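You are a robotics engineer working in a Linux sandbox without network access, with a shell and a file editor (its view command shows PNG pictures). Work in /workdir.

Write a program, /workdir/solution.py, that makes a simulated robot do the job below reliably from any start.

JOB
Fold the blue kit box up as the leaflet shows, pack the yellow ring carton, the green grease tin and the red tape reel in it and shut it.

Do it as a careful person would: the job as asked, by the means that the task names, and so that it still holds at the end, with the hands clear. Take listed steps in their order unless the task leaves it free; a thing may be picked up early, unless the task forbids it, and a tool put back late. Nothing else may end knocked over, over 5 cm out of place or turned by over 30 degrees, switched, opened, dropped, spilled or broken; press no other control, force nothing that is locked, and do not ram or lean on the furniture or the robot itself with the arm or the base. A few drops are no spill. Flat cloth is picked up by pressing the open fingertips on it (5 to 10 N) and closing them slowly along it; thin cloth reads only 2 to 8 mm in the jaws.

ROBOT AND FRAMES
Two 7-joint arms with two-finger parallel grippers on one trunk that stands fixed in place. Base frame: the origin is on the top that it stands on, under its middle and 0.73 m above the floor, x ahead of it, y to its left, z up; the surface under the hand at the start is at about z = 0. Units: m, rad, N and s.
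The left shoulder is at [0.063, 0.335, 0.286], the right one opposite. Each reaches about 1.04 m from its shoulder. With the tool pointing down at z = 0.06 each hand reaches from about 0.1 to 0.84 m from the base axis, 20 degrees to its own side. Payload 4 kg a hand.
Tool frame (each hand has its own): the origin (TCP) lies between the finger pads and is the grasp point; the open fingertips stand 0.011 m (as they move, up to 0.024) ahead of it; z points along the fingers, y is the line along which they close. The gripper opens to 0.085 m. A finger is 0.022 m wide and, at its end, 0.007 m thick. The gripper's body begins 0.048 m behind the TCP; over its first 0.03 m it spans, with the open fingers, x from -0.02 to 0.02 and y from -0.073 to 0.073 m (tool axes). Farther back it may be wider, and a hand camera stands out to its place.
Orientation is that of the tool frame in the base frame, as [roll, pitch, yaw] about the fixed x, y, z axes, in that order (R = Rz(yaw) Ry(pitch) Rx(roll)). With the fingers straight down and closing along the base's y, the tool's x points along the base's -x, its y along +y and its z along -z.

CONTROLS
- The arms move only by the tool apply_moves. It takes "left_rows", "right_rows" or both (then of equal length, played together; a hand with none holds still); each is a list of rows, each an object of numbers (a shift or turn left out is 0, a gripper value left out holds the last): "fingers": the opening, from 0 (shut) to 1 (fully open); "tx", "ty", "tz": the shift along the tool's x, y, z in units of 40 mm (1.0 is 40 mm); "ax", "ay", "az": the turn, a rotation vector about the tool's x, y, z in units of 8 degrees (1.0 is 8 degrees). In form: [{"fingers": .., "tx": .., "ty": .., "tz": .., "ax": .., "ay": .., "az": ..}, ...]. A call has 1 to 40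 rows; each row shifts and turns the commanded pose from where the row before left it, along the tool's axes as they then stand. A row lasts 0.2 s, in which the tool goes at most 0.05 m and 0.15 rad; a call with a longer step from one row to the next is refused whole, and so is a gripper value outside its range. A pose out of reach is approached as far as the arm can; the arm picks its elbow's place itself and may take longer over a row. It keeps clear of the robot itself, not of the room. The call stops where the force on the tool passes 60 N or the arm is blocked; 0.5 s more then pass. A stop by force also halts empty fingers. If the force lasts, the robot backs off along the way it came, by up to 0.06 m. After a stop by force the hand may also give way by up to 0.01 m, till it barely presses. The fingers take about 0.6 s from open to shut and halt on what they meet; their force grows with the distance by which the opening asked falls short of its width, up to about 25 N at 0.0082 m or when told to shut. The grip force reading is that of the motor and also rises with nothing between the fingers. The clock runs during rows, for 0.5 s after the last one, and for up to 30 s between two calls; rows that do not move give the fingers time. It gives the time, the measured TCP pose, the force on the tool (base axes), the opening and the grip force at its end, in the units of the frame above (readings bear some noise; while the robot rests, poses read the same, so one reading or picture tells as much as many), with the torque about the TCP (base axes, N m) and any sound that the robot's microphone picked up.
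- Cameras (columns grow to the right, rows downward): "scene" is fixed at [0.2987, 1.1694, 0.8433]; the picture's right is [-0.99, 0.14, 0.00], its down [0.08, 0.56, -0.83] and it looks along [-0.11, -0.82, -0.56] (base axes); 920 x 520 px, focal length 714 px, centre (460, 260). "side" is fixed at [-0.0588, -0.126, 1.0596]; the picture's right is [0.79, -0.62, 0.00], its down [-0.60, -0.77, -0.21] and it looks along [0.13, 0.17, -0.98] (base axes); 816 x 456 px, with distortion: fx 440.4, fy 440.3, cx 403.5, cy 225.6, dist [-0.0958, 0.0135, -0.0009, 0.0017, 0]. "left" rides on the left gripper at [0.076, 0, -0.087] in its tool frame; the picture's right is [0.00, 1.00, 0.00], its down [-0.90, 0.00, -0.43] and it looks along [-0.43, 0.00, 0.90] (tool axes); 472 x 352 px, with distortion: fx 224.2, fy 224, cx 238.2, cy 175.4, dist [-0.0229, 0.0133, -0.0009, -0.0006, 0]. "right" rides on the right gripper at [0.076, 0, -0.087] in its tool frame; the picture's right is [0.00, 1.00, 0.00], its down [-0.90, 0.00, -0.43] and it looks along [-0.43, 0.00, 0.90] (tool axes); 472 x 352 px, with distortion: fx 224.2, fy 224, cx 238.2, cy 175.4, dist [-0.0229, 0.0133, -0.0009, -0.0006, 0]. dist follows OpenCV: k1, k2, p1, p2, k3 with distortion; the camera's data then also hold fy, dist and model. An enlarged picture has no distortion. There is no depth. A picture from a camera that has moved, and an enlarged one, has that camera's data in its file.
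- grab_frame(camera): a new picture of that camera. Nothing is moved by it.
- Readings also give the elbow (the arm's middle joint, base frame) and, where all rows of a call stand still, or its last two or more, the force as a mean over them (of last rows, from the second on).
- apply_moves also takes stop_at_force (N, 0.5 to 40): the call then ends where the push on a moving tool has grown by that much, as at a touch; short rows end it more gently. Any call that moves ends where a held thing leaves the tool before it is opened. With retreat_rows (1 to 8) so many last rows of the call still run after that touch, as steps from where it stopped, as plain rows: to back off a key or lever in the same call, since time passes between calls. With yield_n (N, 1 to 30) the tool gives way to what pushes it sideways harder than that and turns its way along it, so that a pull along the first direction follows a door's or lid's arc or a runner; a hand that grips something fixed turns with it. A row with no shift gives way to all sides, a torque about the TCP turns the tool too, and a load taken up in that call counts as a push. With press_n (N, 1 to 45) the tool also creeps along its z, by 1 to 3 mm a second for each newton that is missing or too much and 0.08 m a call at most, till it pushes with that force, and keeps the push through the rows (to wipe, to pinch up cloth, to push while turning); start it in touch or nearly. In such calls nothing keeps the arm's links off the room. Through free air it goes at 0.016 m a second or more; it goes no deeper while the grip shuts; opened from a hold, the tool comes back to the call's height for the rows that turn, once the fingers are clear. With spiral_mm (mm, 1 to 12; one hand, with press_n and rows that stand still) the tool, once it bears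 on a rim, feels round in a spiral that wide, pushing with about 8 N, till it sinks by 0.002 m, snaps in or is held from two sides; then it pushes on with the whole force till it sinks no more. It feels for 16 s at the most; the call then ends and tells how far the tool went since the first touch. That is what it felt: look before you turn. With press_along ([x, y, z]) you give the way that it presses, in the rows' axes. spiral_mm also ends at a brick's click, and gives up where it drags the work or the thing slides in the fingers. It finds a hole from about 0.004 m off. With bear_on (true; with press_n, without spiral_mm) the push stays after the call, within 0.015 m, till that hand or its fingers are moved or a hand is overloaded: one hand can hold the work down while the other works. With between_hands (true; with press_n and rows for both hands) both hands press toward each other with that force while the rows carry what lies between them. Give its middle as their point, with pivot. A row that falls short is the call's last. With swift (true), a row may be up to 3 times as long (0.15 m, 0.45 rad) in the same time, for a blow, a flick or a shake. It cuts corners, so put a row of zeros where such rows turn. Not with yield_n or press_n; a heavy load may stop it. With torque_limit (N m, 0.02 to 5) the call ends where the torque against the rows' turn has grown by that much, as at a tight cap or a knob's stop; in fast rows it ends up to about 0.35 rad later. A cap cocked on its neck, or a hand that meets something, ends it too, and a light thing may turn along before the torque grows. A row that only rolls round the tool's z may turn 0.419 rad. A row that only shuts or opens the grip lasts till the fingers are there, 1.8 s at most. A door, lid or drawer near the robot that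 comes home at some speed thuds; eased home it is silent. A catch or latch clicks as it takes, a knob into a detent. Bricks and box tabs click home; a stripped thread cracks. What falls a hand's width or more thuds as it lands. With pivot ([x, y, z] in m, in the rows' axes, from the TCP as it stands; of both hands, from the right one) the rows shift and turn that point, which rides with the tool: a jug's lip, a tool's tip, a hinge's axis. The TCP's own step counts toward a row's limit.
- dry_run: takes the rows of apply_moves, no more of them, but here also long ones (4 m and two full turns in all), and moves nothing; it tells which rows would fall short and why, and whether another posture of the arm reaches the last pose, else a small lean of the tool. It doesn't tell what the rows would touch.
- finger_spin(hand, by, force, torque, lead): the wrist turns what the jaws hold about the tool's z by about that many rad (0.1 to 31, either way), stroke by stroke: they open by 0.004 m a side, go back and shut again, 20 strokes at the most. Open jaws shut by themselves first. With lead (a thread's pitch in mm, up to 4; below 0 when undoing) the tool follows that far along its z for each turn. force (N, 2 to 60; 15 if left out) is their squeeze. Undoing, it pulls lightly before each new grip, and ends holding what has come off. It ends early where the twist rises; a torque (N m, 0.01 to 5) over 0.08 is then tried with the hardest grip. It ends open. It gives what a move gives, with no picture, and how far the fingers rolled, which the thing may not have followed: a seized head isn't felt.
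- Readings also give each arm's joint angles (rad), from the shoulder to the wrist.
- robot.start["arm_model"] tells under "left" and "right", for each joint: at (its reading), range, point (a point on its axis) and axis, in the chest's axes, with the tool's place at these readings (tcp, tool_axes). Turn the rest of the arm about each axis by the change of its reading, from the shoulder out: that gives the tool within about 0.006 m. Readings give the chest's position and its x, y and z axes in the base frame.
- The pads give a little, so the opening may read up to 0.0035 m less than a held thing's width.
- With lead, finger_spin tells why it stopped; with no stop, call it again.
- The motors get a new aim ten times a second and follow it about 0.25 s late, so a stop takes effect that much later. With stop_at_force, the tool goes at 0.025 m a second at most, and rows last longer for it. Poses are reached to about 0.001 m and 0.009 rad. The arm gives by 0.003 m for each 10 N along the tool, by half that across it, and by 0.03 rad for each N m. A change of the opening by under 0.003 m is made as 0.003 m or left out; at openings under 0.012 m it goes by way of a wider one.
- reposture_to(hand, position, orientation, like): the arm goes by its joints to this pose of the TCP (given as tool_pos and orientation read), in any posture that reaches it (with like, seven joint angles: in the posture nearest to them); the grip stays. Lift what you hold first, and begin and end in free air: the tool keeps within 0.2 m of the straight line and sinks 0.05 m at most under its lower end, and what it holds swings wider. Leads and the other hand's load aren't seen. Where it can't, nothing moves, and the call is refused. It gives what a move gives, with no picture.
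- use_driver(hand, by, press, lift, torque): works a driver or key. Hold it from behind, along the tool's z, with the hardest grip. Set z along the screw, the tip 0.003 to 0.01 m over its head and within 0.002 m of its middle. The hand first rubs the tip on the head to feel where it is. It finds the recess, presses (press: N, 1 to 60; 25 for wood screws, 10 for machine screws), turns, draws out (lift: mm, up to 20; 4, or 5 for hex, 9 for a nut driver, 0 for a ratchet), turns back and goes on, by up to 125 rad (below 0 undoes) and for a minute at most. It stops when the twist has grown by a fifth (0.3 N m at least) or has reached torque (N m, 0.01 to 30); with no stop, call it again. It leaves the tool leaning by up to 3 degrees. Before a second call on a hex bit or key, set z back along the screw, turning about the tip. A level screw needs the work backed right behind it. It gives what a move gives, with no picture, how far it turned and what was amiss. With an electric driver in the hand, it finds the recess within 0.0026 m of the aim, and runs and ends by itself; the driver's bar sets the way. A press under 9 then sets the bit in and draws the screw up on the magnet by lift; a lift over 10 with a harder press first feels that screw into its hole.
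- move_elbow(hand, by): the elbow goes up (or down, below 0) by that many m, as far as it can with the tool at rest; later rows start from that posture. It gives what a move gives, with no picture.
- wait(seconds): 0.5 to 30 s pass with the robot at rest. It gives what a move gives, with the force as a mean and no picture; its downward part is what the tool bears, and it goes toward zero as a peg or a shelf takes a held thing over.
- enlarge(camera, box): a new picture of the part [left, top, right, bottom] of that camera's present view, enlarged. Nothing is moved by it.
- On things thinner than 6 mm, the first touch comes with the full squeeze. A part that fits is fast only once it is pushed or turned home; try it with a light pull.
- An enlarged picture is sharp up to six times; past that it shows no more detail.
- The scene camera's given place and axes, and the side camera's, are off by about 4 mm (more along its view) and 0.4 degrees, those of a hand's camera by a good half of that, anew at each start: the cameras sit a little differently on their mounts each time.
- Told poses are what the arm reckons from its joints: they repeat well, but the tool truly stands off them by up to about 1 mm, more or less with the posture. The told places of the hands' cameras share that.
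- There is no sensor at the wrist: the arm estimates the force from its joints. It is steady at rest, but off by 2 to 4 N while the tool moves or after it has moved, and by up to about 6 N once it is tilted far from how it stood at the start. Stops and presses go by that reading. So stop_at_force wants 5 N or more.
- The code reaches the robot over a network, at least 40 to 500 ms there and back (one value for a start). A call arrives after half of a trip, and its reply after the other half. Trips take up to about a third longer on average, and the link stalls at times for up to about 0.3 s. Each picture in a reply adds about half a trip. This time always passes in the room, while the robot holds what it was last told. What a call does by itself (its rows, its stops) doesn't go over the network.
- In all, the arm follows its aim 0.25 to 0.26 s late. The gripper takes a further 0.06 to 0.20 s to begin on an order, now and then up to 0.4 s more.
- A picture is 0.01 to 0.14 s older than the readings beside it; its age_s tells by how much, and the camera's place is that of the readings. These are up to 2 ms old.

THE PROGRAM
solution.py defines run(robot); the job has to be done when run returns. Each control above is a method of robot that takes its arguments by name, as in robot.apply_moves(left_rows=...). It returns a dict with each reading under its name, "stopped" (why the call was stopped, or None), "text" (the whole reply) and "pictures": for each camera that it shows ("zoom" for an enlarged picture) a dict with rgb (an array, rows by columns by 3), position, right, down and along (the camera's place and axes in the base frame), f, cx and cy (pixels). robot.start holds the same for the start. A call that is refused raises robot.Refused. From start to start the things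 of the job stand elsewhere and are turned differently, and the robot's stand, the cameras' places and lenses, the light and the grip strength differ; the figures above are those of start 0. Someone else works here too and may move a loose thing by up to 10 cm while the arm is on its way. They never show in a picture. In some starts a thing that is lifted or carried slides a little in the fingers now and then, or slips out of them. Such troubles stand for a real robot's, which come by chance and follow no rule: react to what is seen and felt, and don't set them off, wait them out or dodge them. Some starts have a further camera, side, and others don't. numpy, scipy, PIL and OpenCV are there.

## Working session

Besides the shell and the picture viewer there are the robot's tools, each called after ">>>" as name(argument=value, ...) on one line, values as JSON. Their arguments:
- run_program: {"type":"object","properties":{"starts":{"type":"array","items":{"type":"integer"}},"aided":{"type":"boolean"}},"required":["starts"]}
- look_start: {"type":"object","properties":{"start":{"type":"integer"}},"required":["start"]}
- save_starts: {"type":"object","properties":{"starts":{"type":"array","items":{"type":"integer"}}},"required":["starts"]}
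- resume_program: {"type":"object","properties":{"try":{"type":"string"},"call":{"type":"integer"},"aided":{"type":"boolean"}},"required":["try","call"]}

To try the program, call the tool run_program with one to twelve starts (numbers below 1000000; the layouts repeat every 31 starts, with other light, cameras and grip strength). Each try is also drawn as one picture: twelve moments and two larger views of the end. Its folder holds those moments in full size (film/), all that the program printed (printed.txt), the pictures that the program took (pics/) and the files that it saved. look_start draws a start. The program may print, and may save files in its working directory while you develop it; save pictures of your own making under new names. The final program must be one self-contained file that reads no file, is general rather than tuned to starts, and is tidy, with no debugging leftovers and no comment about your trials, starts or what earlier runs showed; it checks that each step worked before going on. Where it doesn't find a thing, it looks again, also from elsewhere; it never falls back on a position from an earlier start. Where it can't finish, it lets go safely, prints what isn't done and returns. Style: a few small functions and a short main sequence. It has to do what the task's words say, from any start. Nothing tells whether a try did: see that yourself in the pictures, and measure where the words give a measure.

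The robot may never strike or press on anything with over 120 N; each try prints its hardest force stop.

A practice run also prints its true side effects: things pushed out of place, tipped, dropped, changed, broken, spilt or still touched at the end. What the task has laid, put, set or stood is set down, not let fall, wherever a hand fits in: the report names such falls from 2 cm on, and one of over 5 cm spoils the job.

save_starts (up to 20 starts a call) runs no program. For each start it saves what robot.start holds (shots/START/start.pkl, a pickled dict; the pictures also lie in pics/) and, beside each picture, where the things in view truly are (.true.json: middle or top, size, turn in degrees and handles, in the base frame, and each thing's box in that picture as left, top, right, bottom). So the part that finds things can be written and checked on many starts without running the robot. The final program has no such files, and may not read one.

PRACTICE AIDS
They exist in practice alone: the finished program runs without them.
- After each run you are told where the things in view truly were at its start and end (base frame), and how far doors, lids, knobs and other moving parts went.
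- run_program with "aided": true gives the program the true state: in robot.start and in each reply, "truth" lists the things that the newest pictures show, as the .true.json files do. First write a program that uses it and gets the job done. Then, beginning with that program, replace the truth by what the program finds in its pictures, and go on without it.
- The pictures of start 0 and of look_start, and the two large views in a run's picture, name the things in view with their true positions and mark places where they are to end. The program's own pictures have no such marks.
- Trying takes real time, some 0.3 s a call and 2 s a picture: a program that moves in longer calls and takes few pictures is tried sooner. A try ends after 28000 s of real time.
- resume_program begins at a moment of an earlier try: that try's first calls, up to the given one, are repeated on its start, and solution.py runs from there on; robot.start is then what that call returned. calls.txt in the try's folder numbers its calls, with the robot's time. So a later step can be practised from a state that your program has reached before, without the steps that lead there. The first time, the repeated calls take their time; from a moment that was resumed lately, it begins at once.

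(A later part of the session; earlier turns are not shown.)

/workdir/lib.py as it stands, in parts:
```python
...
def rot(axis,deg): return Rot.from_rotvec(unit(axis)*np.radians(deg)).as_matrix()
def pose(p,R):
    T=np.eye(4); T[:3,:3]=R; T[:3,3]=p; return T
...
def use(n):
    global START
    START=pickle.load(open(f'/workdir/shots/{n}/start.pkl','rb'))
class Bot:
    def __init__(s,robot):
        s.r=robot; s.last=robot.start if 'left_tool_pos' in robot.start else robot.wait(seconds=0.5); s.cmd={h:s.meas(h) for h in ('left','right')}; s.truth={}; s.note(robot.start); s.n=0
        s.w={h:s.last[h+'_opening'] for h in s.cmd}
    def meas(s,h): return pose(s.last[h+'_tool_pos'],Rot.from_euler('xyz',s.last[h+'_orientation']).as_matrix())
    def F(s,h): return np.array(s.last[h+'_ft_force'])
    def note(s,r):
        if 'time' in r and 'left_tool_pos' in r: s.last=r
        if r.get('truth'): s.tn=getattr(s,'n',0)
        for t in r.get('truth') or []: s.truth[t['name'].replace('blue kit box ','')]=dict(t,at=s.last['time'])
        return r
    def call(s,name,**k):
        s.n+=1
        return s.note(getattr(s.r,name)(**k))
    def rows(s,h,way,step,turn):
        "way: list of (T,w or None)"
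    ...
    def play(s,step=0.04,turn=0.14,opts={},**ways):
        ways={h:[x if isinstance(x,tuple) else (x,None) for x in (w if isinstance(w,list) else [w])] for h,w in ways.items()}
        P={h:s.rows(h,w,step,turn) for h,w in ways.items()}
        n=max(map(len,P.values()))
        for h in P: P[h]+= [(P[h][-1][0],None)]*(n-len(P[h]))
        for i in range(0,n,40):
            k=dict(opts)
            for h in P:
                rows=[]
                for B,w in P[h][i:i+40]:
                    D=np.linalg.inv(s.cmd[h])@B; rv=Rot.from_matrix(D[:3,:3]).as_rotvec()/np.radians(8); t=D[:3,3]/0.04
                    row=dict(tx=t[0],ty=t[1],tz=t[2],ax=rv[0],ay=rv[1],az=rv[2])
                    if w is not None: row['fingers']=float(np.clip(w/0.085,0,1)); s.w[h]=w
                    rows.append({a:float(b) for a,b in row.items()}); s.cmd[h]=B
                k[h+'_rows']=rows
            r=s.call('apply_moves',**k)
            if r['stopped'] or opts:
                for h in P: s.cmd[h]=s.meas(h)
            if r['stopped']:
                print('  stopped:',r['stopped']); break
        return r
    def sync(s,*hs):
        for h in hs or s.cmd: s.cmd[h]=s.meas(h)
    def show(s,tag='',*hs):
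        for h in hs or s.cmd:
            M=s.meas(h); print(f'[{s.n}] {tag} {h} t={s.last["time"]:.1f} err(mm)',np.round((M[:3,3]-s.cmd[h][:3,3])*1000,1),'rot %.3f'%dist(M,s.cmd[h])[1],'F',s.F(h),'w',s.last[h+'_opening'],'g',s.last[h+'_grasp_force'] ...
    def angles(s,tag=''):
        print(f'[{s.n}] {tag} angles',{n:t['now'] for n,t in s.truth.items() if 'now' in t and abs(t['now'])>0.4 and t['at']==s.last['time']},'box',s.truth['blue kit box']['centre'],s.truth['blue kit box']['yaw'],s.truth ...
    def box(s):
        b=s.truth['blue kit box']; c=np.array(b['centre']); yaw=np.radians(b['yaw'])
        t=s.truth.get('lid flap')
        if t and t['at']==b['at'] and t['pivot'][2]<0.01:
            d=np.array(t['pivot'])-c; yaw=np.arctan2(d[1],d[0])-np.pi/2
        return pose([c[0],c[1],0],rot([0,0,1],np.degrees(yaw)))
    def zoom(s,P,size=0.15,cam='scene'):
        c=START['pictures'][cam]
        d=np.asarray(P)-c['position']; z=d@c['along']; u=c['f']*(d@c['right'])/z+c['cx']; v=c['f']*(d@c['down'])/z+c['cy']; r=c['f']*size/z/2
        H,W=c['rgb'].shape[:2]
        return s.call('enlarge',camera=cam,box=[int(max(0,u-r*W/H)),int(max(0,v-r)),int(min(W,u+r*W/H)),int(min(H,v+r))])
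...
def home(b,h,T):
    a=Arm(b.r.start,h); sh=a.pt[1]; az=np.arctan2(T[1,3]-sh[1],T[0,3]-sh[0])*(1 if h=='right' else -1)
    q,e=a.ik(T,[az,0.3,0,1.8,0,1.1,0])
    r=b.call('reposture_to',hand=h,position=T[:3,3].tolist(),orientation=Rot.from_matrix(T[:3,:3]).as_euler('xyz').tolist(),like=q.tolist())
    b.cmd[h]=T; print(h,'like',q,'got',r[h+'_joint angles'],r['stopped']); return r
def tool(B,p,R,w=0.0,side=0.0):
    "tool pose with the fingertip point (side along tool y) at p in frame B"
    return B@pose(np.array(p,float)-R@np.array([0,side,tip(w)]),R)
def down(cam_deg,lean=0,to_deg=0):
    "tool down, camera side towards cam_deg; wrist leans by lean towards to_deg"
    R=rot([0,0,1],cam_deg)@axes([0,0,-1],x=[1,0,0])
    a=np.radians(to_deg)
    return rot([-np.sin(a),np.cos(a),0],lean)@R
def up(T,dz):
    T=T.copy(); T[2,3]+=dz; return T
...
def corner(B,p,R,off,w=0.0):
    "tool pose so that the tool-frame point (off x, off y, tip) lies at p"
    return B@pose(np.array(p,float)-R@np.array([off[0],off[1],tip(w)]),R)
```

>>> resume_program(try="006_start8", call=14, aided=true)

```text
start 8: the program ran to its end; ended at 133 s after 42 calls; force stops 0; side effects: kit box is still touched; picture: runs/008_start8/film.png
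truly, at the start (base frame, m): blue kit box middle [0.214, 0.049, 0.002], turned -172.0 degrees; yellow ring carton middle [0.186, 0.325, 0.009], turned 36.0 degrees; blue kit box inside top [0.214, 0.047, 0.003], turned -172.0 degrees; green grease tin middle [0.176, -0.363, 0.009], turned 133.0 degrees; red tape reel middle [0.038, -0.222, 0.009], turned 64.0 degrees; leaflet middle [0.511, -0.101, 0.133], turned -90.0 degrees; blue kit box left lid wing middle [0.332, -0.137, 0.002], turned to 0.0 degrees (shut 90.0, open 0.0); blue kit box lid flap middle [0.253, -0.237, 0.002], turned to 0.0 degrees (shut 90.0, open 0.0); blue kit box lid middle [0.241, -0.147, 0.002], turned to 0.0 degrees (shut 90.0, open 0.0); blue kit box left front ear middle [0.3, 0.164, 0.002], turned to 0.0 degrees (shut 90.0, open 0.0); blue kit box left side middle [0.314, 0.063, 0.002], turned to 0.0 degrees (shut 90.0, open 0.0); blue kit box left back ear middle [0.327, -0.037, 0.002], turned to 0.0 degrees (shut 90.0, open 0.0); blue kit box front wall middle [0.2, 0.149, 0.002], turned to -0.0 degrees (shut 90.0, open 0.0); blue kit box wall top middle [0.197, 0.172, 0.002], turned to 0.0 degrees (shut 90.0, open 0.0); blue kit box inner wall middle [0.194, 0.194, 0.002], turned to 0.0 degrees (shut 90.0, open 0.0); blue kit box right lid wing middle [0.15, -0.162, 0.002], turned to 0.0 degrees (shut 90.0, open 0.0)
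truly, at the end (base frame, m): blue kit box middle [0.254, 0.042, 0.002], turned -176.0 degrees; yellow ring carton middle [0.186, 0.325, 0.009], turned 36.0 degrees; blue kit box inside top [0.254, 0.04, 0.003], turned -176.0 degrees; green grease tin middle [0.176, -0.363, 0.009], turned 133.0 degrees; red tape reel middle [0.038, -0.222, 0.009], turned 64.0 degrees; blue kit box left side middle [0.355, 0.049, 0.002], turned to 0.1 degrees (shut 90.0, open 0.0); blue kit box back wall middle [0.262, -0.059, 0.002], turned to 0.2 degrees (shut 90.0, open 0.0); blue kit box left front ear middle [0.347, 0.152, 0.002], turned to -0.0 degrees (shut 90.0, open 0.0); blue kit box right side middle [0.153, 0.035, 0.002], turned to 0.3 degrees (shut 90.0, open 0.0); blue kit box right back ear middle [0.161, -0.066, 0.002], turned to 0.3 degrees (shut 90.0, open 0.0); blue kit box left back ear middle [0.362, -0.051, 0.002], turned to 0.4 degrees (shut 90.0, open 0.0); blue kit box front wall middle [0.247, 0.143, 0.002], turned to 0.0 degrees (shut 90.0, open 0.0); blue kit box lid middle [0.269, -0.155, 0.002], turned to -0.2 degrees (shut 90.0, open 0.0); blue kit box wall top middle [0.245, 0.166, 0.002], turned to -0.0 degrees (shut 90.0, open 0.0); blue kit box right lid wing middle [0.177, -0.164, 0.002], turned to 0.0 degrees (shut 90.0, open 0.0); blue kit box right front ear middle [0.146, 0.137, 0.002], turned to -0.0 degrees (shut 90.0, open 0.0)
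truly, parts that move: blue kit box left lid wing turns from 90 (shut) to 0 (open) degrees: 0 at the start, 0 to 0 on the way, 0 at the end; blue kit box lid flap turns from 90 (shut) to 0 (open) degrees: 0 at the start, 0 to 0 on the way, 0 at the end; blue kit box lid turns from 90 (shut) to 0 (open) degrees: 0 at the start, -0.2 to 0 on the way, -0.2 at the end; blue kit box left front ear turns from 90 (shut) to 0 (open) degrees: 0 at the start, 0 to 0 on the way, -0 at the end; blue kit box left side turns from 90 (shut) to 0 (open) degrees: 0 at the start, 0 to 0.2 on the way, 0.1 at the end; blue kit box left back ear turns from 90 (shut) to 0 (open) degrees: 0 at the start, 0 to 0.4 on the way, 0.4 at the end; blue kit box front wall turns from 90 (shut) to 0 (open) degrees: -0 at the start, -0 to -0 on the way, 0 at the end; blue kit box wall top turns from 90 (shut) to 0 (open) degrees: 0 at the start, 0 to 0 on the way, -0 at the end
[3] down left t=37.5 err(mm) [ 1.5 -0.9  1.5] rot 0.013 F [-2.6 -2.4  3. ] w 0.0 g 20.8
[5] arc angles {} box [0.253, 0.041, 0.002] -176.0 0
[5] arc left t=41.5 err(mm) [ 1.1 -0.9  1. ] rot 0.005 F [ 0.  -2.6 -0.8] w 0.0 g 20.4
[7] push 80 angles {} box [0.253, 0.041, 0.002] -176.0 0
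[7] push 80 left t=43.2 err(mm) [ 1.7 -0.2  0.5] rot 0.004 F [ 0.3 -2.   2.2] w 0.0 g 19.5
[9] free 80 angles {} box [0.254, 0.041, 0.002] -176.0 0
[9] free 80 left t=45.8 err(mm) [ 1.3 -0.4  0.3] rot 0.004 F [-1.2 -1.7 -0.2] w 0.0 g 20.9
[12] push 90 angles {} box [0.254, 0.041, 0.002] -176.0 0
[12] push 90 left t=50.3 err(mm) [ 1.5 -0.5 -0. ] rot 0.004 F [-0.6 -1.  -0.8] w 0.0 g 20.0
[14] free 90 angles {} box [0.254, 0.041, 0.002] -176.0 0
[14] free 90 left t=53.3 err(mm) [ 1.7 -0.   0.1] rot 0.004 F [-0.4 -1.1  0. ] w 0.0 g 20.0
[17] push 105 angles {} box [0.254, 0.042, 0.002] -176.0 0
[17] push 105 left t=58.5 err(mm) [ 1.9 -0.2  0.4] rot 0.004 F [ 0.2 -1.5  1.1] w 0.0 g 20.3
[19] free 105 angles {} box [0.254, 0.042, 0.002] -176.0 0
[19] free 105 left t=62.1 err(mm) [ 2.4 -0.8  0.3] rot 0.006 F [-0.7  0.6  0. ] w 0.0 g 20.2
[22] push 120 angles {} box [0.254, 0.042, 0.002] -176.0 0
[22] push 120 left t=67.9 err(mm) [ 1.7 -0.5  0.1] rot 0.004 F [-0.4 -1.9  0.1] w 0.0 g 20.1
[24] free 120 angles {} box [0.254, 0.042, 0.002] -176.0 0
[24] free 120 left t=72.1 err(mm) [ 1.6 -0.2  0.4] rot 0.006 F [-2.1 -2.5 -0.2] w 0.0 g 20.1
[27] push 135 angles {} box [0.254, 0.042, 0.002] -176.0 0
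[27] push 135 left t=78.6 err(mm) [ 2.3 -1.2 -0.1] rot 0.004 F [ 0.1 -1.6 -0.2] w 0.0 g 20.1
[29] free 135 angles {} box [0.254, 0.042, 0.002] -176.0 0
[29] free 135 left t=83.5 err(mm) [ 2.7 -0.7  0.4] rot 0.004 F [-0.8 -2.1 -0.5] w 0.0 g 20.3
[32] push 150 angles {} box [0.254, 0.042, 0.002] -176.0 0
[32] push 150 left t=90.4 err(mm) [ 3.2 -0.8 -0. ] rot 0.004 F [ 0.8 -1.6  0.8] w 0.0 g 20.5
[34] free 150 angles {} box [0.254, 0.042, 0.002] -176.0 0
[34] free 150 left t=95.9 err(mm) [ 3.2 -0.5 -0.1] rot 0.004 F [-0.3 -0.8  1.1] w 0.0 g 20.4
[38] waited angles {} box [0.254, 0.042, 0.002] -176.0 0
[38] waited left t=110.5 err(mm) [ 2.9 -0.4 -0.1] rot 0.004 F [-1.7 -0.8  0.4] w 0.0 g 20.2
[40] waited angles {} box [0.254, 0.042, 0.002] -176.0 0
[40] waited left t=121.7 err(mm) [ 2.9 -0.4 -0.1] rot 0.004 F [-1.9 -0.9  0.3] w 0.0 g 19.9
[42] waited angles {} box [0.254, 0.042, 0.002] -176.0 0
[42] waited left t=132.9 err(mm) [ 2.9 -0.4 -0.1] rot 0.004 F [-1.7 -0.8  0.5] w 0.0 g 20.3
```

```bash
cd /workdir; cat > exp/e5.py <<'EOF'
def run(robot):
    use(8)
    b=Bot(robot); b.zoom([0.25,0.04,0],0.3); B=b.box()
    H=0.0815; L=0.039; w=0.06
    Rp=down(270,4,180)    # camera to the front; tool y along box x
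    sg=np.sign((Rp@[0,1,0])[0]*-1)
    C=lambda x,z:corner(B,[-x,-0.05,z],Rp,(0,sg*w/2),w)
    see=lambda tag:(b.zoom((B@[-0.10,-0.04,0.02,1])[:3],0.14),b.angles(tag),b.show(tag,'left'))
    b.play(left=[(C(0.15,0.2),w),C(H+L+0.005,0.02)]); b.show('air','left'); b.sync('left')
    b.play(left=[C(H+L+0.005,0.01)],step=0.01); b.show('air','left')
    b.play(left=[C(H+L+0.005,0.0)],step=0.01); b.show('down','left')
    b.play(left=[C(H+L-0.006,0.0)],step=0.004); see('in')
    way=[]
    for th in range(5,61,5):
        t=np.radians(th); way.append(C(H+L*np.cos(t)-0.006,L*np.sin(t)*0.8))
    b.play(left=way[:4],step=0.004); see('arc')
    b.play(left=way[4:],step=0.004); see('arc')
EOF
./mk exp/e5.py
```

```text
(no output)
```

>>> resume_program(try="006_start8", call=14, aided=true)

```text
start 8: the program ran to its end; ended at 48 s after 10 calls; force stops 0; side effects: kit box is still touched; picture: runs/009_start8/film.png
truly, at the start (base frame, m): blue kit box middle [0.214, 0.049, 0.002], turned -172.0 degrees; yellow ring carton middle [0.186, 0.325, 0.009], turned 36.0 degrees; blue kit box inside top [0.214, 0.047, 0.003], turned -172.0 degrees; green grease tin middle [0.176, -0.363, 0.009], turned 133.0 degrees; red tape reel middle [0.038, -0.222, 0.009], turned 64.0 degrees; leaflet middle [0.511, -0.101, 0.133], turned -90.0 degrees; blue kit box left lid wing middle [0.332, -0.137, 0.002], turned to 0.0 degrees (shut 90.0, open 0.0); blue kit box lid flap middle [0.253, -0.237, 0.002], turned to 0.0 degrees (shut 90.0, open 0.0); blue kit box lid middle [0.241, -0.147, 0.002], turned to 0.0 degrees (shut 90.0, open 0.0); blue kit box left front ear middle [0.3, 0.164, 0.002], turned to 0.0 degrees (shut 90.0, open 0.0); blue kit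 box left side middle [0.314, 0.063, 0.002], turned to 0.0 degrees (shut 90.0, open 0.0); blue kit box left back ear middle [0.327, -0.037, 0.002], turned to 0.0 degrees (shut 90.0, open 0.0); blue kit box front wall middle [0.2, 0.149, 0.002], turned to -0.0 degrees (shut 90.0, open 0.0); blue kit box wall top middle [0.197, 0.172, 0.002], turned to 0.0 degrees (shut 90.0, open 0.0); blue kit box inner wall middle [0.194, 0.194, 0.002], turned to 0.0 degrees (shut 90.0, open 0.0); blue kit box right lid wing middle [0.15, -0.162, 0.002], turned to 0.0 degrees (shut 90.0, open 0.0)
truly, at the end (base frame, m): blue kit box middle [0.253, 0.042, 0.002], turned -175.0 degrees; yellow ring carton middle [0.186, 0.325, 0.009], turned 36.0 degrees; blue kit box inside top [0.253, 0.04, 0.003], turned -175.0 degrees; green grease tin middle [0.176, -0.363, 0.009], turned 133.0 degrees; red tape reel middle [0.038, -0.222, 0.009], turned 64.0 degrees; blue kit box back wall middle [0.261, -0.059, 0.002], turned to 0.2 degrees (shut 90.0, open 0.0); blue kit box left side middle [0.354, 0.05, 0.002], turned to 0.0 degrees (shut 90.0, open 0.0); blue kit box left front ear middle [0.346, 0.152, 0.002], turned to 0.0 degrees (shut 90.0, open 0.0); blue kit box right side middle [0.152, 0.034, 0.002], turned to 0.2 degrees (shut 90.0, open 0.0); blue kit box right back ear middle [0.161, -0.066, 0.002], turned to 0.3 degrees (shut 90.0, open 0.0); blue kit box front wall middle [0.245, 0.143, 0.002], turned to 0.0 degrees (shut 90.0, open 0.0); blue kit box wall top middle [0.243, 0.165, 0.002], turned to 0.0 degrees (shut 90.0, open 0.0); blue kit box inner wall middle [0.242, 0.188, 0.002], turned to -0.0 degrees (shut 90.0, open 0.0); blue kit box left back ear middle [0.362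, -0.051, 0.002], turned to 0.3 degrees (shut 90.0, open 0.0); blue kit box lid middle [0.269, -0.155, 0.002], turned to -0.1 degrees (shut 90.0, open 0.0); blue kit box right lid wing middle [0.177, -0.165, 0.002], turned to 0.0 degrees (shut 90.0, open 0.0)
truly, parts that move: blue kit box left lid wing turns from 90 (shut) to 0 (open) degrees: 0 at the start, 0 to 0 on the way, 0 at the end; blue kit box lid flap turns from 90 (shut) to 0 (open) degrees: 0 at the start, 0 to 0 on the way, 0 at the end; blue kit box lid turns from 90 (shut) to 0 (open) degrees: 0 at the start, -0.1 to 0 on the way, -0.1 at the end; blue kit box left front ear turns from 90 (shut) to 0 (open) degrees: 0 at the start, 0 to 0 on the way, 0 at the end; blue kit box left side turns from 90 (shut) to 0 (open) degrees: 0 at the start, 0 to 12.4 on the way, 0 at the end; blue kit box left back ear turns from 90 (shut) to 0 (open) degrees: 0 at the start, 0 to 0.3 on the way, 0.3 at the end; blue kit box front wall turns from 90 (shut) to 0 (open) degrees: -0 at the start, -0 to -0 on the way, 0 at the end; blue kit box wall top turns from 90 (shut) to 0 (open) degrees: 0 at the start, 0 to 0 on the way, 0 at the end
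[2] air left t=38.3 err(mm) [ 1.  -0.6  0.4] rot 0.005 F [ 0.1 -0.7 -0.1] w 0.0613 g 0.1
[3] air left t=39.5 err(mm) [ 0.4  0.3 -0.7] rot 0.005 F [-1.3 -3.1  1. ] w 0.0613 g 0.1
[4] down left t=40.5 err(mm) [ 0.5 -0.1  0.3] rot 0.005 F [-0.2 -2.5 -1. ] w 0.0613 g 0.0
[6] in angles {'left side': 1.1} box [0.254, 0.041, 0.002] -176.0 0
[6] in left t=42.5 err(mm) [5.4 0.4 0.5] rot 0.014 F [ 6.  -0.7 -0.4] w 0.0605 g 3.8
[8] arc angles {'left side': 12.4} box [0.253, 0.042, 0.002] -176.0 0
[8] arc left t=44.5 err(mm) [ 4.8  1.8 -1.6] rot 0.012 F [ 6.4  2.2 -2.6] w 0.0605 g 3.2
[10] arc angles {} box [0.253, 0.042, 0.002] -175.0 0
[10] arc left t=47.3 err(mm) [ 0.9  0.2 -0.3] rot 0.002 F [-2.2  0.  -0.8] w 0.0591 g 0.0
```

```bash
cd /workdir; cat > exp/e6.py <<'EOF'
def run(robot):
    use(8)
    b=Bot(robot); b.zoom([0.25,0.04,0],0.3); B=b.box()
    Rh=down(180,20,80)
    b.play(right=[tool(B,[0.03,0.04,0.01],Rh),tool(B,[0.01,-0.01,0.01],Rh)],step=0.02); b.sync('right')
    b.play(right=[tool(B,[0.01,-0.01,-0.009],Rh)],step=0.01); b.show('hold','right')
    H=0.0815; L=0.039; w=0.03
    Rp=down(270,4,180)    # camera to the front; tool y along box x
    sg=np.sign((Rp@[0,1,0])[0]*-1)
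    C=lambda x,z:corner(B,[-x,-0.04,z],Rp,(0,sg*w/2),w)
    see=lambda tag:(b.zoom((B@[-0.10,-0.04,0.02,1])[:3],0.14),b.angles(tag),b.show(tag,'left'))
    w=0.07
    b.play(left=[(C(0.15,0.2),w),C(H+L+0.005,0.02)]); b.show('air','left'); b.sync('left')
    b.play(left=[C(H+L+0.005,-0.0005)],step=0.01); b.show('down','left')
    b.play(left=[C(H+L-0.011,-0.0005)],step=0.004); see('in')
    for th in (5,10,15,20,25,30,40,50):
        t=np.radians(th)
        b.play(left=[C(H+L*np.cos(t)-0.011,L*np.sin(t)*0.7)],step=0.004); see(f'arc {th}')
EOF
./mk exp/e6.py
```

```text
(no output)
```

>>> resume_program(try="006_start8", call=14, aided=true)

```text
start 8: the program ran to its end; ended at 57 s after 23 calls; force stops 0; side effects: kit box is still touched; picture: runs/010_start8/film.png
truly, at the start (base frame, m): blue kit box middle [0.214, 0.049, 0.002], turned -172.0 degrees; yellow ring carton middle [0.186, 0.325, 0.009], turned 36.0 degrees; blue kit box inside top [0.214, 0.047, 0.003], turned -172.0 degrees; green grease tin middle [0.176, -0.363, 0.009], turned 133.0 degrees; red tape reel middle [0.038, -0.222, 0.009], turned 64.0 degrees; leaflet middle [0.511, -0.101, 0.133], turned -90.0 degrees; blue kit box left lid wing middle [0.332, -0.137, 0.002], turned to 0.0 degrees (shut 90.0, open 0.0); blue kit box lid flap middle [0.253, -0.237, 0.002], turned to 0.0 degrees (shut 90.0, open 0.0); blue kit box lid middle [0.241, -0.147, 0.002], turned to 0.0 degrees (shut 90.0, open 0.0); blue kit box left front ear middle [0.3, 0.164, 0.002], turned to 0.0 degrees (shut 90.0, open 0.0); blue kit box left side middle [0.314, 0.063, 0.002], turned to 0.0 degrees (shut 90.0, open 0.0); blue kit box left back ear middle [0.327, -0.037, 0.002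], turned to 0.0 degrees (shut 90.0, open 0.0); blue kit box front wall middle [0.2, 0.149, 0.002], turned to -0.0 degrees (shut 90.0, open 0.0); blue kit box wall top middle [0.197, 0.172, 0.002], turned to 0.0 degrees (shut 90.0, open 0.0); blue kit box inner wall middle [0.194, 0.194, 0.002], turned to 0.0 degrees (shut 90.0, open 0.0); blue kit box right lid wing middle [0.15, -0.162, 0.002], turned to 0.0 degrees (shut 90.0, open 0.0)
truly, at the end (base frame, m): blue kit box middle [0.268, 0.082, 0.001], turned -178.0 degrees; yellow ring carton middle [0.186, 0.325, 0.009], turned 36.0 degrees; blue kit box inside top [0.269, 0.08, 0.003], turned -178.0 degrees; green grease tin middle [0.176, -0.363, 0.009], turned 133.0 degrees; red tape reel middle [0.038, -0.222, 0.009], turned 64.0 degrees; blue kit box left side middle [0.37, 0.086, 0.002], turned to 0.1 degrees (shut 90.0, open 0.0); blue kit box back wall middle [0.272, -0.019, 0.001], turned to 0.2 degrees (shut 90.0, open 0.0); blue kit box right side middle [0.167, 0.078, 0.002], turned to 0.3 degrees (shut 90.0, open 0.0); blue kit box right back ear middle [0.172, -0.022, 0.002], turned to 0.3 degrees (shut 90.0, open 0.0); blue kit box front wall middle [0.264, 0.183, 0.002], turned to 0.1 degrees (shut 90.0, open 0.0); blue kit box left front ear middle [0.365, 0.188, 0.002], turned to 0.0 degrees (shut 90.0, open 0.0); blue kit box left back ear middle [0.373, -0.014, 0.002], turned to 0.5 degrees (shut 90.0, open 0.0); blue kit box wall top middle [0.264, 0.206, 0.002], turned to 0.0 degrees (shut 90.0, open 0.0); blue kit box inner wall middle [0.263, 0.229, 0.002], turned to -0.0 degrees (shut 90.0, open 0.0); blue kit box right front ear middle [0.164, 0.18, 0.002], turned to 0.0 degrees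 (shut 90.0, open 0.0); blue kit box lid middle [0.276, -0.115, 0.002], turned to -0.2 degrees (shut 90.0, open 0.0)
truly, parts that move: blue kit box left lid wing turns from 90 (shut) to 0 (open) degrees: 0 at the start, 0 to 0 on the way, 0 at the end; blue kit box lid flap turns from 90 (shut) to 0 (open) degrees: 0 at the start, 0 to 0 on the way, 0 at the end; blue kit box lid turns from 90 (shut) to 0 (open) degrees: 0 at the start, -0.2 to 0 on the way, -0.2 at the end; blue kit box left front ear turns from 90 (shut) to 0 (open) degrees: 0 at the start, 0 to 0 on the way, 0 at the end; blue kit box left side turns from 90 (shut) to 0 (open) degrees: 0 at the start, 0 to 0.3 on the way, 0.1 at the end; blue kit box left back ear turns from 90 (shut) to 0 (open) degrees: 0 at the start, 0 to 0.5 on the way, 0.5 at the end; blue kit box front wall turns from 90 (shut) to 0 (open) degrees: -0 at the start, -0 to 0.2 on the way, 0.1 at the end; blue kit box wall top turns from 90 (shut) to 0 (open) degrees: 0 at the start, 0 to 0 on the way, 0 at the end
[3] hold right t=36.0 err(mm) [ 0.3 -0.5 11.7] rot 0.002 F [ -3.6 -11.7  34.5] w 0.0 g 14.8
[4] air left t=41.0 err(mm) [ 1.2 -0.4 -0.1] rot 0.004 F [ 0.1 -2.9 -0.3] w 0.0711 g 0.0
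[5] down left t=43.1 err(mm) [ 0.8 -0.9  2.5] rot 0.016 F [ 1.4 -2.9  7. ] w 0.07 g 2.1
[7] in angles {'left back ear': 0.5} box [0.268, 0.082, 0.001] -178.0 0
[7] in left t=44.6 err(mm) [ 3.2 -1.   2.7] rot 0.021 F [ 1.7 -0.9  6.9] w 0.0703 g 4.0
[9] arc 5 angles {'left back ear': 0.5} box [0.268, 0.082, 0.001] -178.0 0
[9] arc 5 left t=46.1 err(mm) [ 0.2 -0.1  0.5] rot 0.009 F [-0.7 -1.5  1.1] w 0.0692 g 0.6
[11] arc 10 angles {'left back ear': 0.5} box [0.268, 0.082, 0.001] -178.0 0
[11] arc 10 left t=47.4 err(mm) [ 0.2 -0.7  0.4] rot 0.008 F [-1.5  0.   0. ] w 0.0692 g 0.2
[13] arc 15 angles {'left back ear': 0.5} box [0.268, 0.082, 0.001] -178.0 0
[13] arc 15 left t=49.0 err(mm) [0.1 0.3 0.4] rot 0.007 F [-2.4 -1.  -1.3] w 0.0692 g 0.0
[15] arc 20 angles {'left back ear': 0.5} box [0.268, 0.082, 0.001] -178.0 0
[15] arc 20 left t=50.4 err(mm) [ 0.4 -0.4  0.2] rot 0.007 F [-2.9 -1.2 -1. ] w 0.0692 g 0.0
[17] arc 25 angles {'left back ear': 0.5} box [0.268, 0.082, 0.001] -178.0 0
[17] arc 25 left t=51.8 err(mm) [ 0.3 -0.4  0. ] rot 0.007 F [-1.5 -1.6 -1.2] w 0.0692 g 0.1
[19] arc 30 angles {'left back ear': 0.5} box [0.268, 0.082, 0.001] -178.0 0
[19] arc 30 left t=53.2 err(mm) [-0.  -0.4  0.2] rot 0.008 F [-0.9 -1.9  0.9] w 0.0692 g 0.1
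[21] arc 40 angles {'left back ear': 0.5} box [0.268, 0.082, 0.001] -178.0 0
[21] arc 40 left t=54.8 err(mm) [ 0.8 -0.7  0.3] rot 0.007 F [ 0.3 -0.7  0.8] w 0.0692 g 0.0
[23] arc 50 angles {'left back ear': 0.5} box [0.268, 0.082, 0.001] -178.0 0
[23] arc 50 left t=56.4 err(mm) [ 0.7 -0.7  0.3] rot 0.008 F [-0.2 -1.1  0.3] w 0.0692 g 0.1
```

```bash
cd /workdir; python3 - <<'EOF'
s=open('lib.py').read()
s=s.replace("""        s.w={h:s.last[h+'_opening'] for h in s.cmd}
""","""        s.w={h:s.last[h+'_opening'] for h in s.cmd}
        import glob
        if robot.start.get('time',1)>0:
            for f in sorted(glob.glob('/workdir/runs/*/cmd.pkl'))[::-1][:60]:
                d=pickle.load(open(f,'rb'))
                if s.key() in d: s.cmd,s.w=d[s.key()]; print('cmd restored'); break
            else: print('cmd NOT restored')
    log={}
    def key(s): return (s.last['time'],tuple(s.last['left_tool_pos']),tuple(s.last['right_tool_pos']))
    def save(s):
        s.log[s.key()]=(dict(s.cmd),dict(s.w)); pickle.dump(s.log,open('cmd.pkl','wb'))
""")
s=s.replace("""                print('  stopped:',r['stopped']); break
        return r""","""                print('  stopped:',r['stopped']); break
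        s.save()
        return r""")
s=s.replace("b.cmd[h]=T; print","b.cmd[h]=T; b.save(); print")
open('lib.py','w').write(s)
EOF
cat > exp/e7.py <<'EOF'
def run(robot):
    use(8)
    b=Bot(robot); B=b.box()
    b.play(left=[up(b.cmd['left'],0.05)],right=[up(b.cmd['right'],0.14)])
    home(b,'left',pose([0.33,0.30,0.30],down(-30)))
    w=0.085
    home(b,'right',tool(B,[0,0.04,0.3],down(180),w)); b.show()
    print(robot.dry_run(right_rows=[{'tz':1}]))
    b.play(right=[tool(B,[0,0.04,0.02],down(180),w)]); b.show()
    for i in range(6):
        b.play(right=[b.cmd['right']]); b.show('still','right')
    for i in range(6):
        b.play(right=[tool(B,[0.0123*(i%2),0.04,0.02+0.0077*(i%2)],down(180),w)],step=0.001); b.show('to and fro','right')
    for i in range(4):
        b.play(right=[tool(B,[0.1*(i%2),0.04,0.02+0.1*(i%2)],down(180+50*(i%2),20*(i%2),100),w)]); b.show('big','right')
    b.play(right=[tool(B,[0,0.04,0.02],down(180),w)]); b.show('','right')
    b.play(right=[tool(B,[0,0.04,-0.004],down(180),w)],step=0.01); b.show('press','right')
    for i in range(3):
        b.play(right=[b.cmd['right']]); b.show('still','right')
    G=pose([0.262,0.03,0],rot([0,0,1],180))
    b.play(right=[tool(G,[0,0.04,-0.004],down(180),w)],step=0.004); b.show('dragged','right')
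    b.play(right=[tool(G,[0,0.04,0.05],down(180),w)]); b.show('up','right')
    b.zoom([0.25,0.04,0],0.3); b.angles()
    B=b.box()
    Rh=down(180,20,80)
    b.play(right=[(tool(B,[0.01,0.0,0.03],Rh),0.0)])
    b.play(right=[tool(B,[0.01,0.0,-0.008],Rh)],step=0.01); b.show('hold','right')
    H=0.0815; L=0.039
    Rp=down(270,4,180)    # camera to the front; tool y along box x
    sg=np.sign((Rp@[0,1,0])[0]*-1)
    C=lambda x,z:corner(B,[-x,-0.04,z],Rp,(0,sg*w/2),w)
    see=lambda tag:(b.zoom((B@[-0.10,-0.04,0.02,1])[:3],0.14),b.angles(tag),b.show(tag,'left'))
    w=0.06
    b.play(left=[(C(0.15,0.2),w),C(H+L+0.005,0.02)]); b.show('air','left')
    b.play(left=[C(H+L+0.005,-0.0005)],step=0.01); b.show('down','left')
    b.play(left=[C(H+L-0.011,-0.0005)],step=0.004); see('in')
    for th in (5,10,15,20,25,30,40,50):
        t=np.radians(th)
        b.play(left=[C(H+L*np.cos(t)-0.011,L*np.sin(t)*0.7)],step=0.004); see(f'arc {th}')
EOF
./mk exp/e7.py
```

```text
(no output)
```

>>> run_program(starts=[8], aided=true)

```text
start 8: the program ran to its end; ended at 90 s after 51 calls; force stops 0; side effects: kit box is still touched; kit box left side is still touched; picture: runs/011_start8/film.png
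truly, at the start (base frame, m): blue kit box middle [0.214, 0.049, 0.002], turned -172.0 degrees; yellow ring carton middle [0.186, 0.325, 0.009], turned 36.0 degrees; blue kit box inside top [0.214, 0.047, 0.003], turned -172.0 degrees; green grease tin middle [0.176, -0.363, 0.009], turned 133.0 degrees; red tape reel middle [0.038, -0.222, 0.009], turned 64.0 degrees; leaflet middle [0.511, -0.101, 0.133], turned -90.0 degrees; blue kit box left lid wing middle [0.332, -0.137, 0.002], turned to 0.0 degrees (shut 90.0, open 0.0); blue kit box lid flap middle [0.253, -0.237, 0.002], turned to 0.0 degrees (shut 90.0, open 0.0); blue kit box lid middle [0.241, -0.147, 0.002], turned to 0.0 degrees (shut 90.0, open 0.0); blue kit box left front ear middle [0.3, 0.164, 0.002], turned to 0.0 degrees (shut 90.0, open 0.0); blue kit box left side middle [0.314, 0.063, 0.002], turned to 0.0 degrees (shut 90.0, open 0.0); blue kit box left back ear middle [0.327, -0.037, 0.002], turned to 0.0 degrees (shut 90.0, open 0.0); blue kit box front wall middle [0.2, 0.149, 0.002], turned to -0.0 degrees (shut 90.0, open 0.0); blue kit box wall top middle [0.197, 0.172, 0.002], turned to 0.0 degrees (shut 90.0, open 0.0); blue kit box inner wall middle [0.194, 0.194, 0.002], turned to 0.0 degrees (shut 90.0, open 0.0); blue kit box right lid wing middle [0.15, -0.162, 0.002], turned to 0.0 degrees (shut 90.0, open 0.0)
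truly, at the end (base frame, m): blue kit box middle [0.25, 0.042, 0.001], turned -176.0 degrees; yellow ring carton middle [0.186, 0.325, 0.009], turned 36.0 degrees; blue kit box inside top [0.25, 0.04, 0.003], turned -176.0 degrees; green grease tin middle [0.176, -0.363, 0.009], turned 133.0 degrees; red tape reel middle [0.038, -0.222, 0.009], turned 64.0 degrees; blue kit box left side middle [0.346, 0.049, 0.015], turned to 41.7 degrees (shut 90.0, open 0.0); blue kit box left front ear middle [0.338, 0.151, 0.014], turned to -0.0 degrees (shut 90.0, open 0.0); blue kit box right side middle [0.149, 0.034, 0.002], turned to 0.3 degrees (shut 90.0, open 0.0); blue kit box back wall middle [0.258, -0.059, 0.001], turned to 0.1 degrees (shut 90.0, open 0.0); blue kit box front wall middle [0.242, 0.143, 0.002], turned to 0.0 degrees (shut 90.0, open 0.0); blue kit box wall top middle [0.24, 0.166, 0.002], turned to -0.0 degrees (shut 90.0, open 0.0); blue kit box right back ear middle [0.157, -0.066, 0.002], turned to 0.1 degrees (shut 90.0, open 0.0); blue kit box inner wall middle [0.239, 0.188, 0.002], turned to -0.0 degrees (shut 90.0, open 0.0); blue kit box left back ear middle [0.353, -0.051, 0.014], turned to 0.1 degrees (shut 90.0, open 0.0); blue kit box right front ear middle [0.141, 0.136, 0.002], turned to -0.0 degrees (shut 90.0, open 0.0); blue kit box lid middle [0.265, -0.155, 0.002], turned to -0.1 degrees (shut 90.0, open 0.0)
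truly, parts that move: blue kit box left lid wing turns from 90 (shut) to 0 (open) degrees: 0 at the start, 0 to 0.2 on the way, 0.2 at the end; blue kit box lid flap turns from 90 (shut) to 0 (open) degrees: 0 at the start, 0 to 0 on the way, 0 at the end; blue kit box lid turns from 90 (shut) to 0 (open) degrees: 0 at the start, -0.1 to 0 on the way, -0.1 at the end; blue kit box left front ear turns from 90 (shut) to 0 (open) degrees: 0 at the start, 0 to 0 on the way, -0 at the end; blue kit box left side turns from 90 (shut) to 0 (open) degrees: 0 at the start, 0 to 41.7 on the way, 41.7 at the end; blue kit box left back ear turns from 90 (shut) to 0 (open) degrees: 0 at the start, 0 to 0.1 on the way, 0.1 at the end; blue kit box front wall turns from 90 (shut) to 0 (open) degrees: -0 at the start, -0 to -0 on the way, 0 at the end; blue kit box wall top turns from 90 (shut) to 0 (open) degrees: 0 at the start, 0 to 0 on the way, -0 at the end
t 0.007 F [-1.1  0.2  0.3] w 0.0851 g 0.0
[22] press right t=58.7 err(mm) [-0.   0.3  6.2] rot 0.002 F [-1.3 -3.9 15.1] w 0.0857 g 0.6
[23] still right t=59.6 err(mm) [-0.   0.3  6.2] rot 0.003 F [-1.3 -4.  15.2] w 0.0857 g 0.3
[24] still right t=60.6 err(mm) [-0.   0.3  6.2] rot 0.003 F [-1.2 -4.  15.1] w 0.0857 g 0.8
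[25] still right t=61.6 err(mm) [-0.   0.3  6.2] rot 0.002 F [-1.3 -3.8 15.2] w 0.0857 g 0.3
[26] dragged right t=64.8 err(mm) [-0.8  1.7  4.3] rot 0.011 F [-4.7  2.2  8.5] w 0.0876 g 2.3
  stopped: stopped in row 2 (right hand): the held thing left the tool; the commanded pose is now the measured one
[27] up right t=66.0 err(mm) [0. 0. 0.] rot 0.000 F [ 1.   2.5 -1.7] w 0.0851 g 0.0
[28]  angles {} box [0.252, 0.041, 0.002] -176.0 0
[30] hold right t=69.4 err(mm) [-0.1 -0.4 10.8] rot 0.009 F [-1.3 -5.4 26.4] w 0.0 g 19.8
[31] air left t=74.6 err(mm) [-1.3  0.4 -0.7] rot 0.002 F [ 1.6 -0.7  1.6] w 0.0605 g 0.0
[32] down left t=76.0 err(mm) [-1.5  0.5  0.3] rot 0.003 F [-2.4 -1.   3.5] w 0.0605 g 0.2
[34] in angles {'left side': 0.7} box [0.251, 0.042, 0.002] -176.0 0
[34] in left t=77.6 err(mm) [ 7.7  2.1 -0.4] rot 0.020 F [11.7  0.6  0.3] w 0.0633 g 6.7
[36] arc 5 angles {'left side': 5.4} box [0.251, 0.042, 0.002] -176.0 0
[36] arc 5 left t=79.0 err(mm) [7.3 2.2 0.4] rot 0.020 F [12.2  1.1 -1.4] w 0.0633 g 6.5
[38] arc 10 angles {'left side': 8.3} box [0.251, 0.042, 0.002] -176.0 0
[38] arc 10 left t=80.4 err(mm) [ 7.4  2.1 -0.2] rot 0.017 F [12.3  1.5 -1. ] w 0.0633 g 6.4
[40] arc 15 angles {'left side': 12.0} box [0.251, 0.042, 0.002] -176.0 0
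[40] arc 15 left t=81.8 err(mm) [7.2 2.2 0.1] rot 0.017 F [13.2  0.1 -1.2] w 0.0627 g 6.7
[42] arc 20 angles {'left side': 15.2} box [0.25, 0.042, 0.002] -176.0 0
[42] arc 20 left t=83.2 err(mm) [ 7.3  2.4 -0.3] rot 0.018 F [13.5  1.3 -2.7] w 0.0633 g 7.2
[44] arc 25 angles {'left side': 18.5} box [0.25, 0.042, 0.002] -176.0 0
[44] arc 25 left t=84.6 err(mm) [ 7.6  2.5 -0.5] rot 0.018 F [13.   2.3 -1.9] w 0.0633 g 6.4
[46] arc 30 angles {'left side': 24.4} box [0.25, 0.042, 0.001] -176.0 0
[46] arc 30 left t=86.5 err(mm) [7.4 2.4 1.3] rot 0.020 F [13.1  2.2 -0.3] w 0.0633 g 7.9
[48] arc 40 angles {'left side': 32.7} box [0.25, 0.042, 0.001] -176.0 0
[48] arc 40 left t=88.1 err(mm) [8.1 2.5 1.8] rot 0.025 F [14.2  3.   2.1] w 0.0641 g 8.8
[50] arc 50 angles {'left side': 41.6} box [0.25, 0.042, 0.001] -176.0 0
[50] arc 50 left t=89.6 err(mm) [9.5 2.4 3.1] rot 0.029 F [14.6  4.9  5.9] w 0.0641 g 9.3
```

```bash
cd /workdir; head -32 runs/011*/printed.txt | cut -c1-400
```

```text
left like [ 0.106  -0.0654  0.      1.9472  0.0003  1.2603  0.4171] got [0.066, -0.065, -0.038, 1.946, 0.0, 1.26, 0.422] None
right like [ 1.1285  0.1695  0.0001  1.659  -0.0001  1.3132 -0.9922] got [1.075, 0.171, -0.061, 1.66, 0.009, 1.312, -0.998] None
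[3]  left t=19.1 err(mm) [-0.2  0.4  0.2] rot 0.004 F [-0.1 -0.9 -0.3] w 0.0851 g 0.3
[3]  right t=19.1 err(mm) [ 0.3 -0.6 -0.1] rot 0.003 F [ 0.3  1.9 -1.4] w 0.0851 g 0.1
{'stopped': None, 'text': 'every row is in reach', 'every row is in reach': '', 'truth': [{'name': 'blue kit box', 'centre': [0.214, 0.049, 0.002], 'size': [0.163, 0.163, 0.003], 'yaw': -172.0, 'tilt': 0, 'foot_top_z': [0.0, 0.003]}, {'name': 'yellow ring carton', 'centre': [0.186, 0.325, 0.009], 'size': [0.07, 0.042, 0.018], 'yaw': 36.0, 'tilt': 0, 'foot_top_z': [0.0, 0.018]}, {'name': 'blue kit 
[4]  left t=21.7 err(mm) [-0.2  0.4  0.2] rot 0.004 F [ 0.  -1.1 -0.5] w 0.0851 g 0.0
[4]  right t=21.7 err(mm) [-0.  -0.6 -0.7] rot 0.006 F [0.6 0.  0.1] w 0.0851 g 0.1
[5] still right t=22.7 err(mm) [ 0.1 -0.3 -0.2] rot 0.005 F [0.4 0.5 0.2] w 0.0851 g 0.1
[6] still right t=23.7 err(mm) [ 0.1 -0.3 -0.2] rot 0.005 F [0.5 0.7 0.3] w 0.0851 g 0.0
[7] still right t=24.6 err(mm) [ 0.1 -0.3 -0.2] rot 0.005 F [0.5 0.7 0.2] w 0.0851 g 0.0
[8] still right t=25.7 err(mm) [ 0.1 -0.3 -0.2] rot 0.005 F [0.3 0.6 0.3] w 0.0851 g 0.1
[9] still right t=26.7 err(mm) [ 0.1 -0.3 -0.2] rot 0.005 F [0.3 0.7 0.2] w 0.0851 g 0.1
[10] still right t=27.7 err(mm) [ 0.1 -0.3 -0.2] rot 0.005 F [0.2 0.6 0.3] w 0.0851 g 0.1
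[11] to and fro right t=28.7 err(mm) [ 0.1 -0.3 -0.2] rot 0.005 F [0.2 0.7 0. ] w 0.0851 g 0.0
[12] to and fro right t=32.5 err(mm) [ 0.3 -0.3 -0.5] rot 0.005 F [ 0.7  1.3 -0.8] w 0.0851 g 0.1
[13] to and fro right t=36.3 err(mm) [ 0.3  0.  -0.1] rot 0.005 F [-0.7  1.1 -0.5] w 0.0851 g 0.1
[14] to and fro right t=40.0 err(mm) [ 0.3 -0.5 -0.4] rot 0.005 F [-0.2 -0.7 -0.3] w 0.0851 g 0.0
[15] to and fro right t=43.8 err(mm) [ 0.2 -0.6 -0.4] rot 0.005 F [-0.4  0.1  0.6] w 0.0851 g 0.1
[16] to and fro right t=47.6 err(mm) [-0.1 -0.   0.2] rot 0.004 F [ 1.4  0.6 -0.5] w 0.0851 g 0.1
[17] big right t=48.6 err(mm) [ 0.2  0.1 -0.3] rot 0.005 F [-0.7 -0.1  0.1] w 0.0851 g 0.0
[18] big right t=50.8 err(mm) [ 0.1 -0.6  0.6] rot 0.006 F [-1.   0.1  0. ] w 0.0851 g 0.0
[19] big right t=52.9 err(mm) [-0.  -0.2 -0.7] rot 0.003 F [-0.2  1.5  1.1] w 0.0851 g 0.1
[20] big right t=55.1 err(mm) [ 0.7 -0.5 -0. ] rot 0.010 F [ 1.4  1.1 -0.6] w 0.0851 g 0.0
[21]  right t=57.3 err(mm) [ 0.1  0.  -0.8] rot 0.007 F [-1.1  0.2  0.3] w 0.0851 g 0.0
[22] press right t=58.7 err(mm) [-0.   0.3  6.2] rot 0.002 F [-1.3 -3.9 15.1] w 0.0857 g 0.6
[23] still right t=59.6 err(mm) [-0.   0.3  6.2] rot 0.003 F [-1.3 -4.  15.2] w 0.0857 g 0.3
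[24] still right t=60.6 err(mm) [-0.   0.3  6.2] rot 0.003 F [-1.2 -4.  15.1] w 0.0857 g 0.8
[25] still right t=61.6 err(mm) [-0.   0.3  6.2] rot 0.002 F [-1.3 -3.8 15.2] w 0.0857 g 0.3
[26] dragged right t=64.8 err(mm) [-0.8  1.7  4.3] rot 0.011 F [-4.7  2.2  8.5] w 0.0876 g 2.3
  stopped: stopped in row 2 (right hand): the held thing left the tool; the commanded pose is now the measured one
[27] up right t=66.0 err(mm) [0. 0. 0.] rot 0.000 F [ 1.   2.5 -1.7] w 0.0851 g 0.0
[28]  angles {} box [0.252, 0.041, 0.002] -176.0 0
```

```bash
cd /workdir; cat > exp/e8.py <<'EOF'
def run(robot):
    use(8)
    b=Bot(robot); b.zoom([0.25,0.04,0],0.3); B=b.box()
    H=0.0815; L=0.039; w=0.06
    Rp=down(270,4,180)    # camera to the front; tool y along box x
    sg=np.sign((Rp@[0,1,0])[0]*-1)
    C=lambda x,z:corner(B,[-x,-0.04,z],Rp,(0,sg*w/2),w)
    see=lambda tag:(b.zoom((B@[-0.10,-0.04,0.02,1])[:3],0.14),b.angles(tag),b.show(tag,'left'))
    b.play(right=[tool(B,[0.01,0,0.02],down(180,20,80)),tool(B,[0.03,0.03,0.02],down(180,20,60))])
    b.play(right=[tool(B,[0.03,0.03,-0.008],down(180,20,60))],step=0.01)
    b.play(left=[C(H+L+0.005,0.012)],step=0.005); see('free')
    def at(th,r=0.025):
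        t=np.radians(th); return C(H+r*np.cos(t)+0.0015*np.sin(t),0.0015+r*np.sin(t)-0.0015*np.cos(t))
    b.play(left=[C(H+0.032,0.012),C(H+0.02,0.016)],step=0.005)
    for th in (70,90,110,125,140):
        b.play(left=[at(a) for a in range(70,th+1,5)],step=0.005); see(f'push {th}')
        b.play(left=[at(a) for a in range(th,69,-5)]+[C(H+L-0.005,0.015)],step=0.01); see(f'free {th}')
        b.play(left=[C(H+0.015,0.018)],step=0.005)
    b.play(left=[C(H+L+0.002,0.01)],step=0.01)
    for i in range(3):
        b.call('wait',seconds=10); see('waited')
EOF
./mk exp/e8.py
```

```text
(no output)
```

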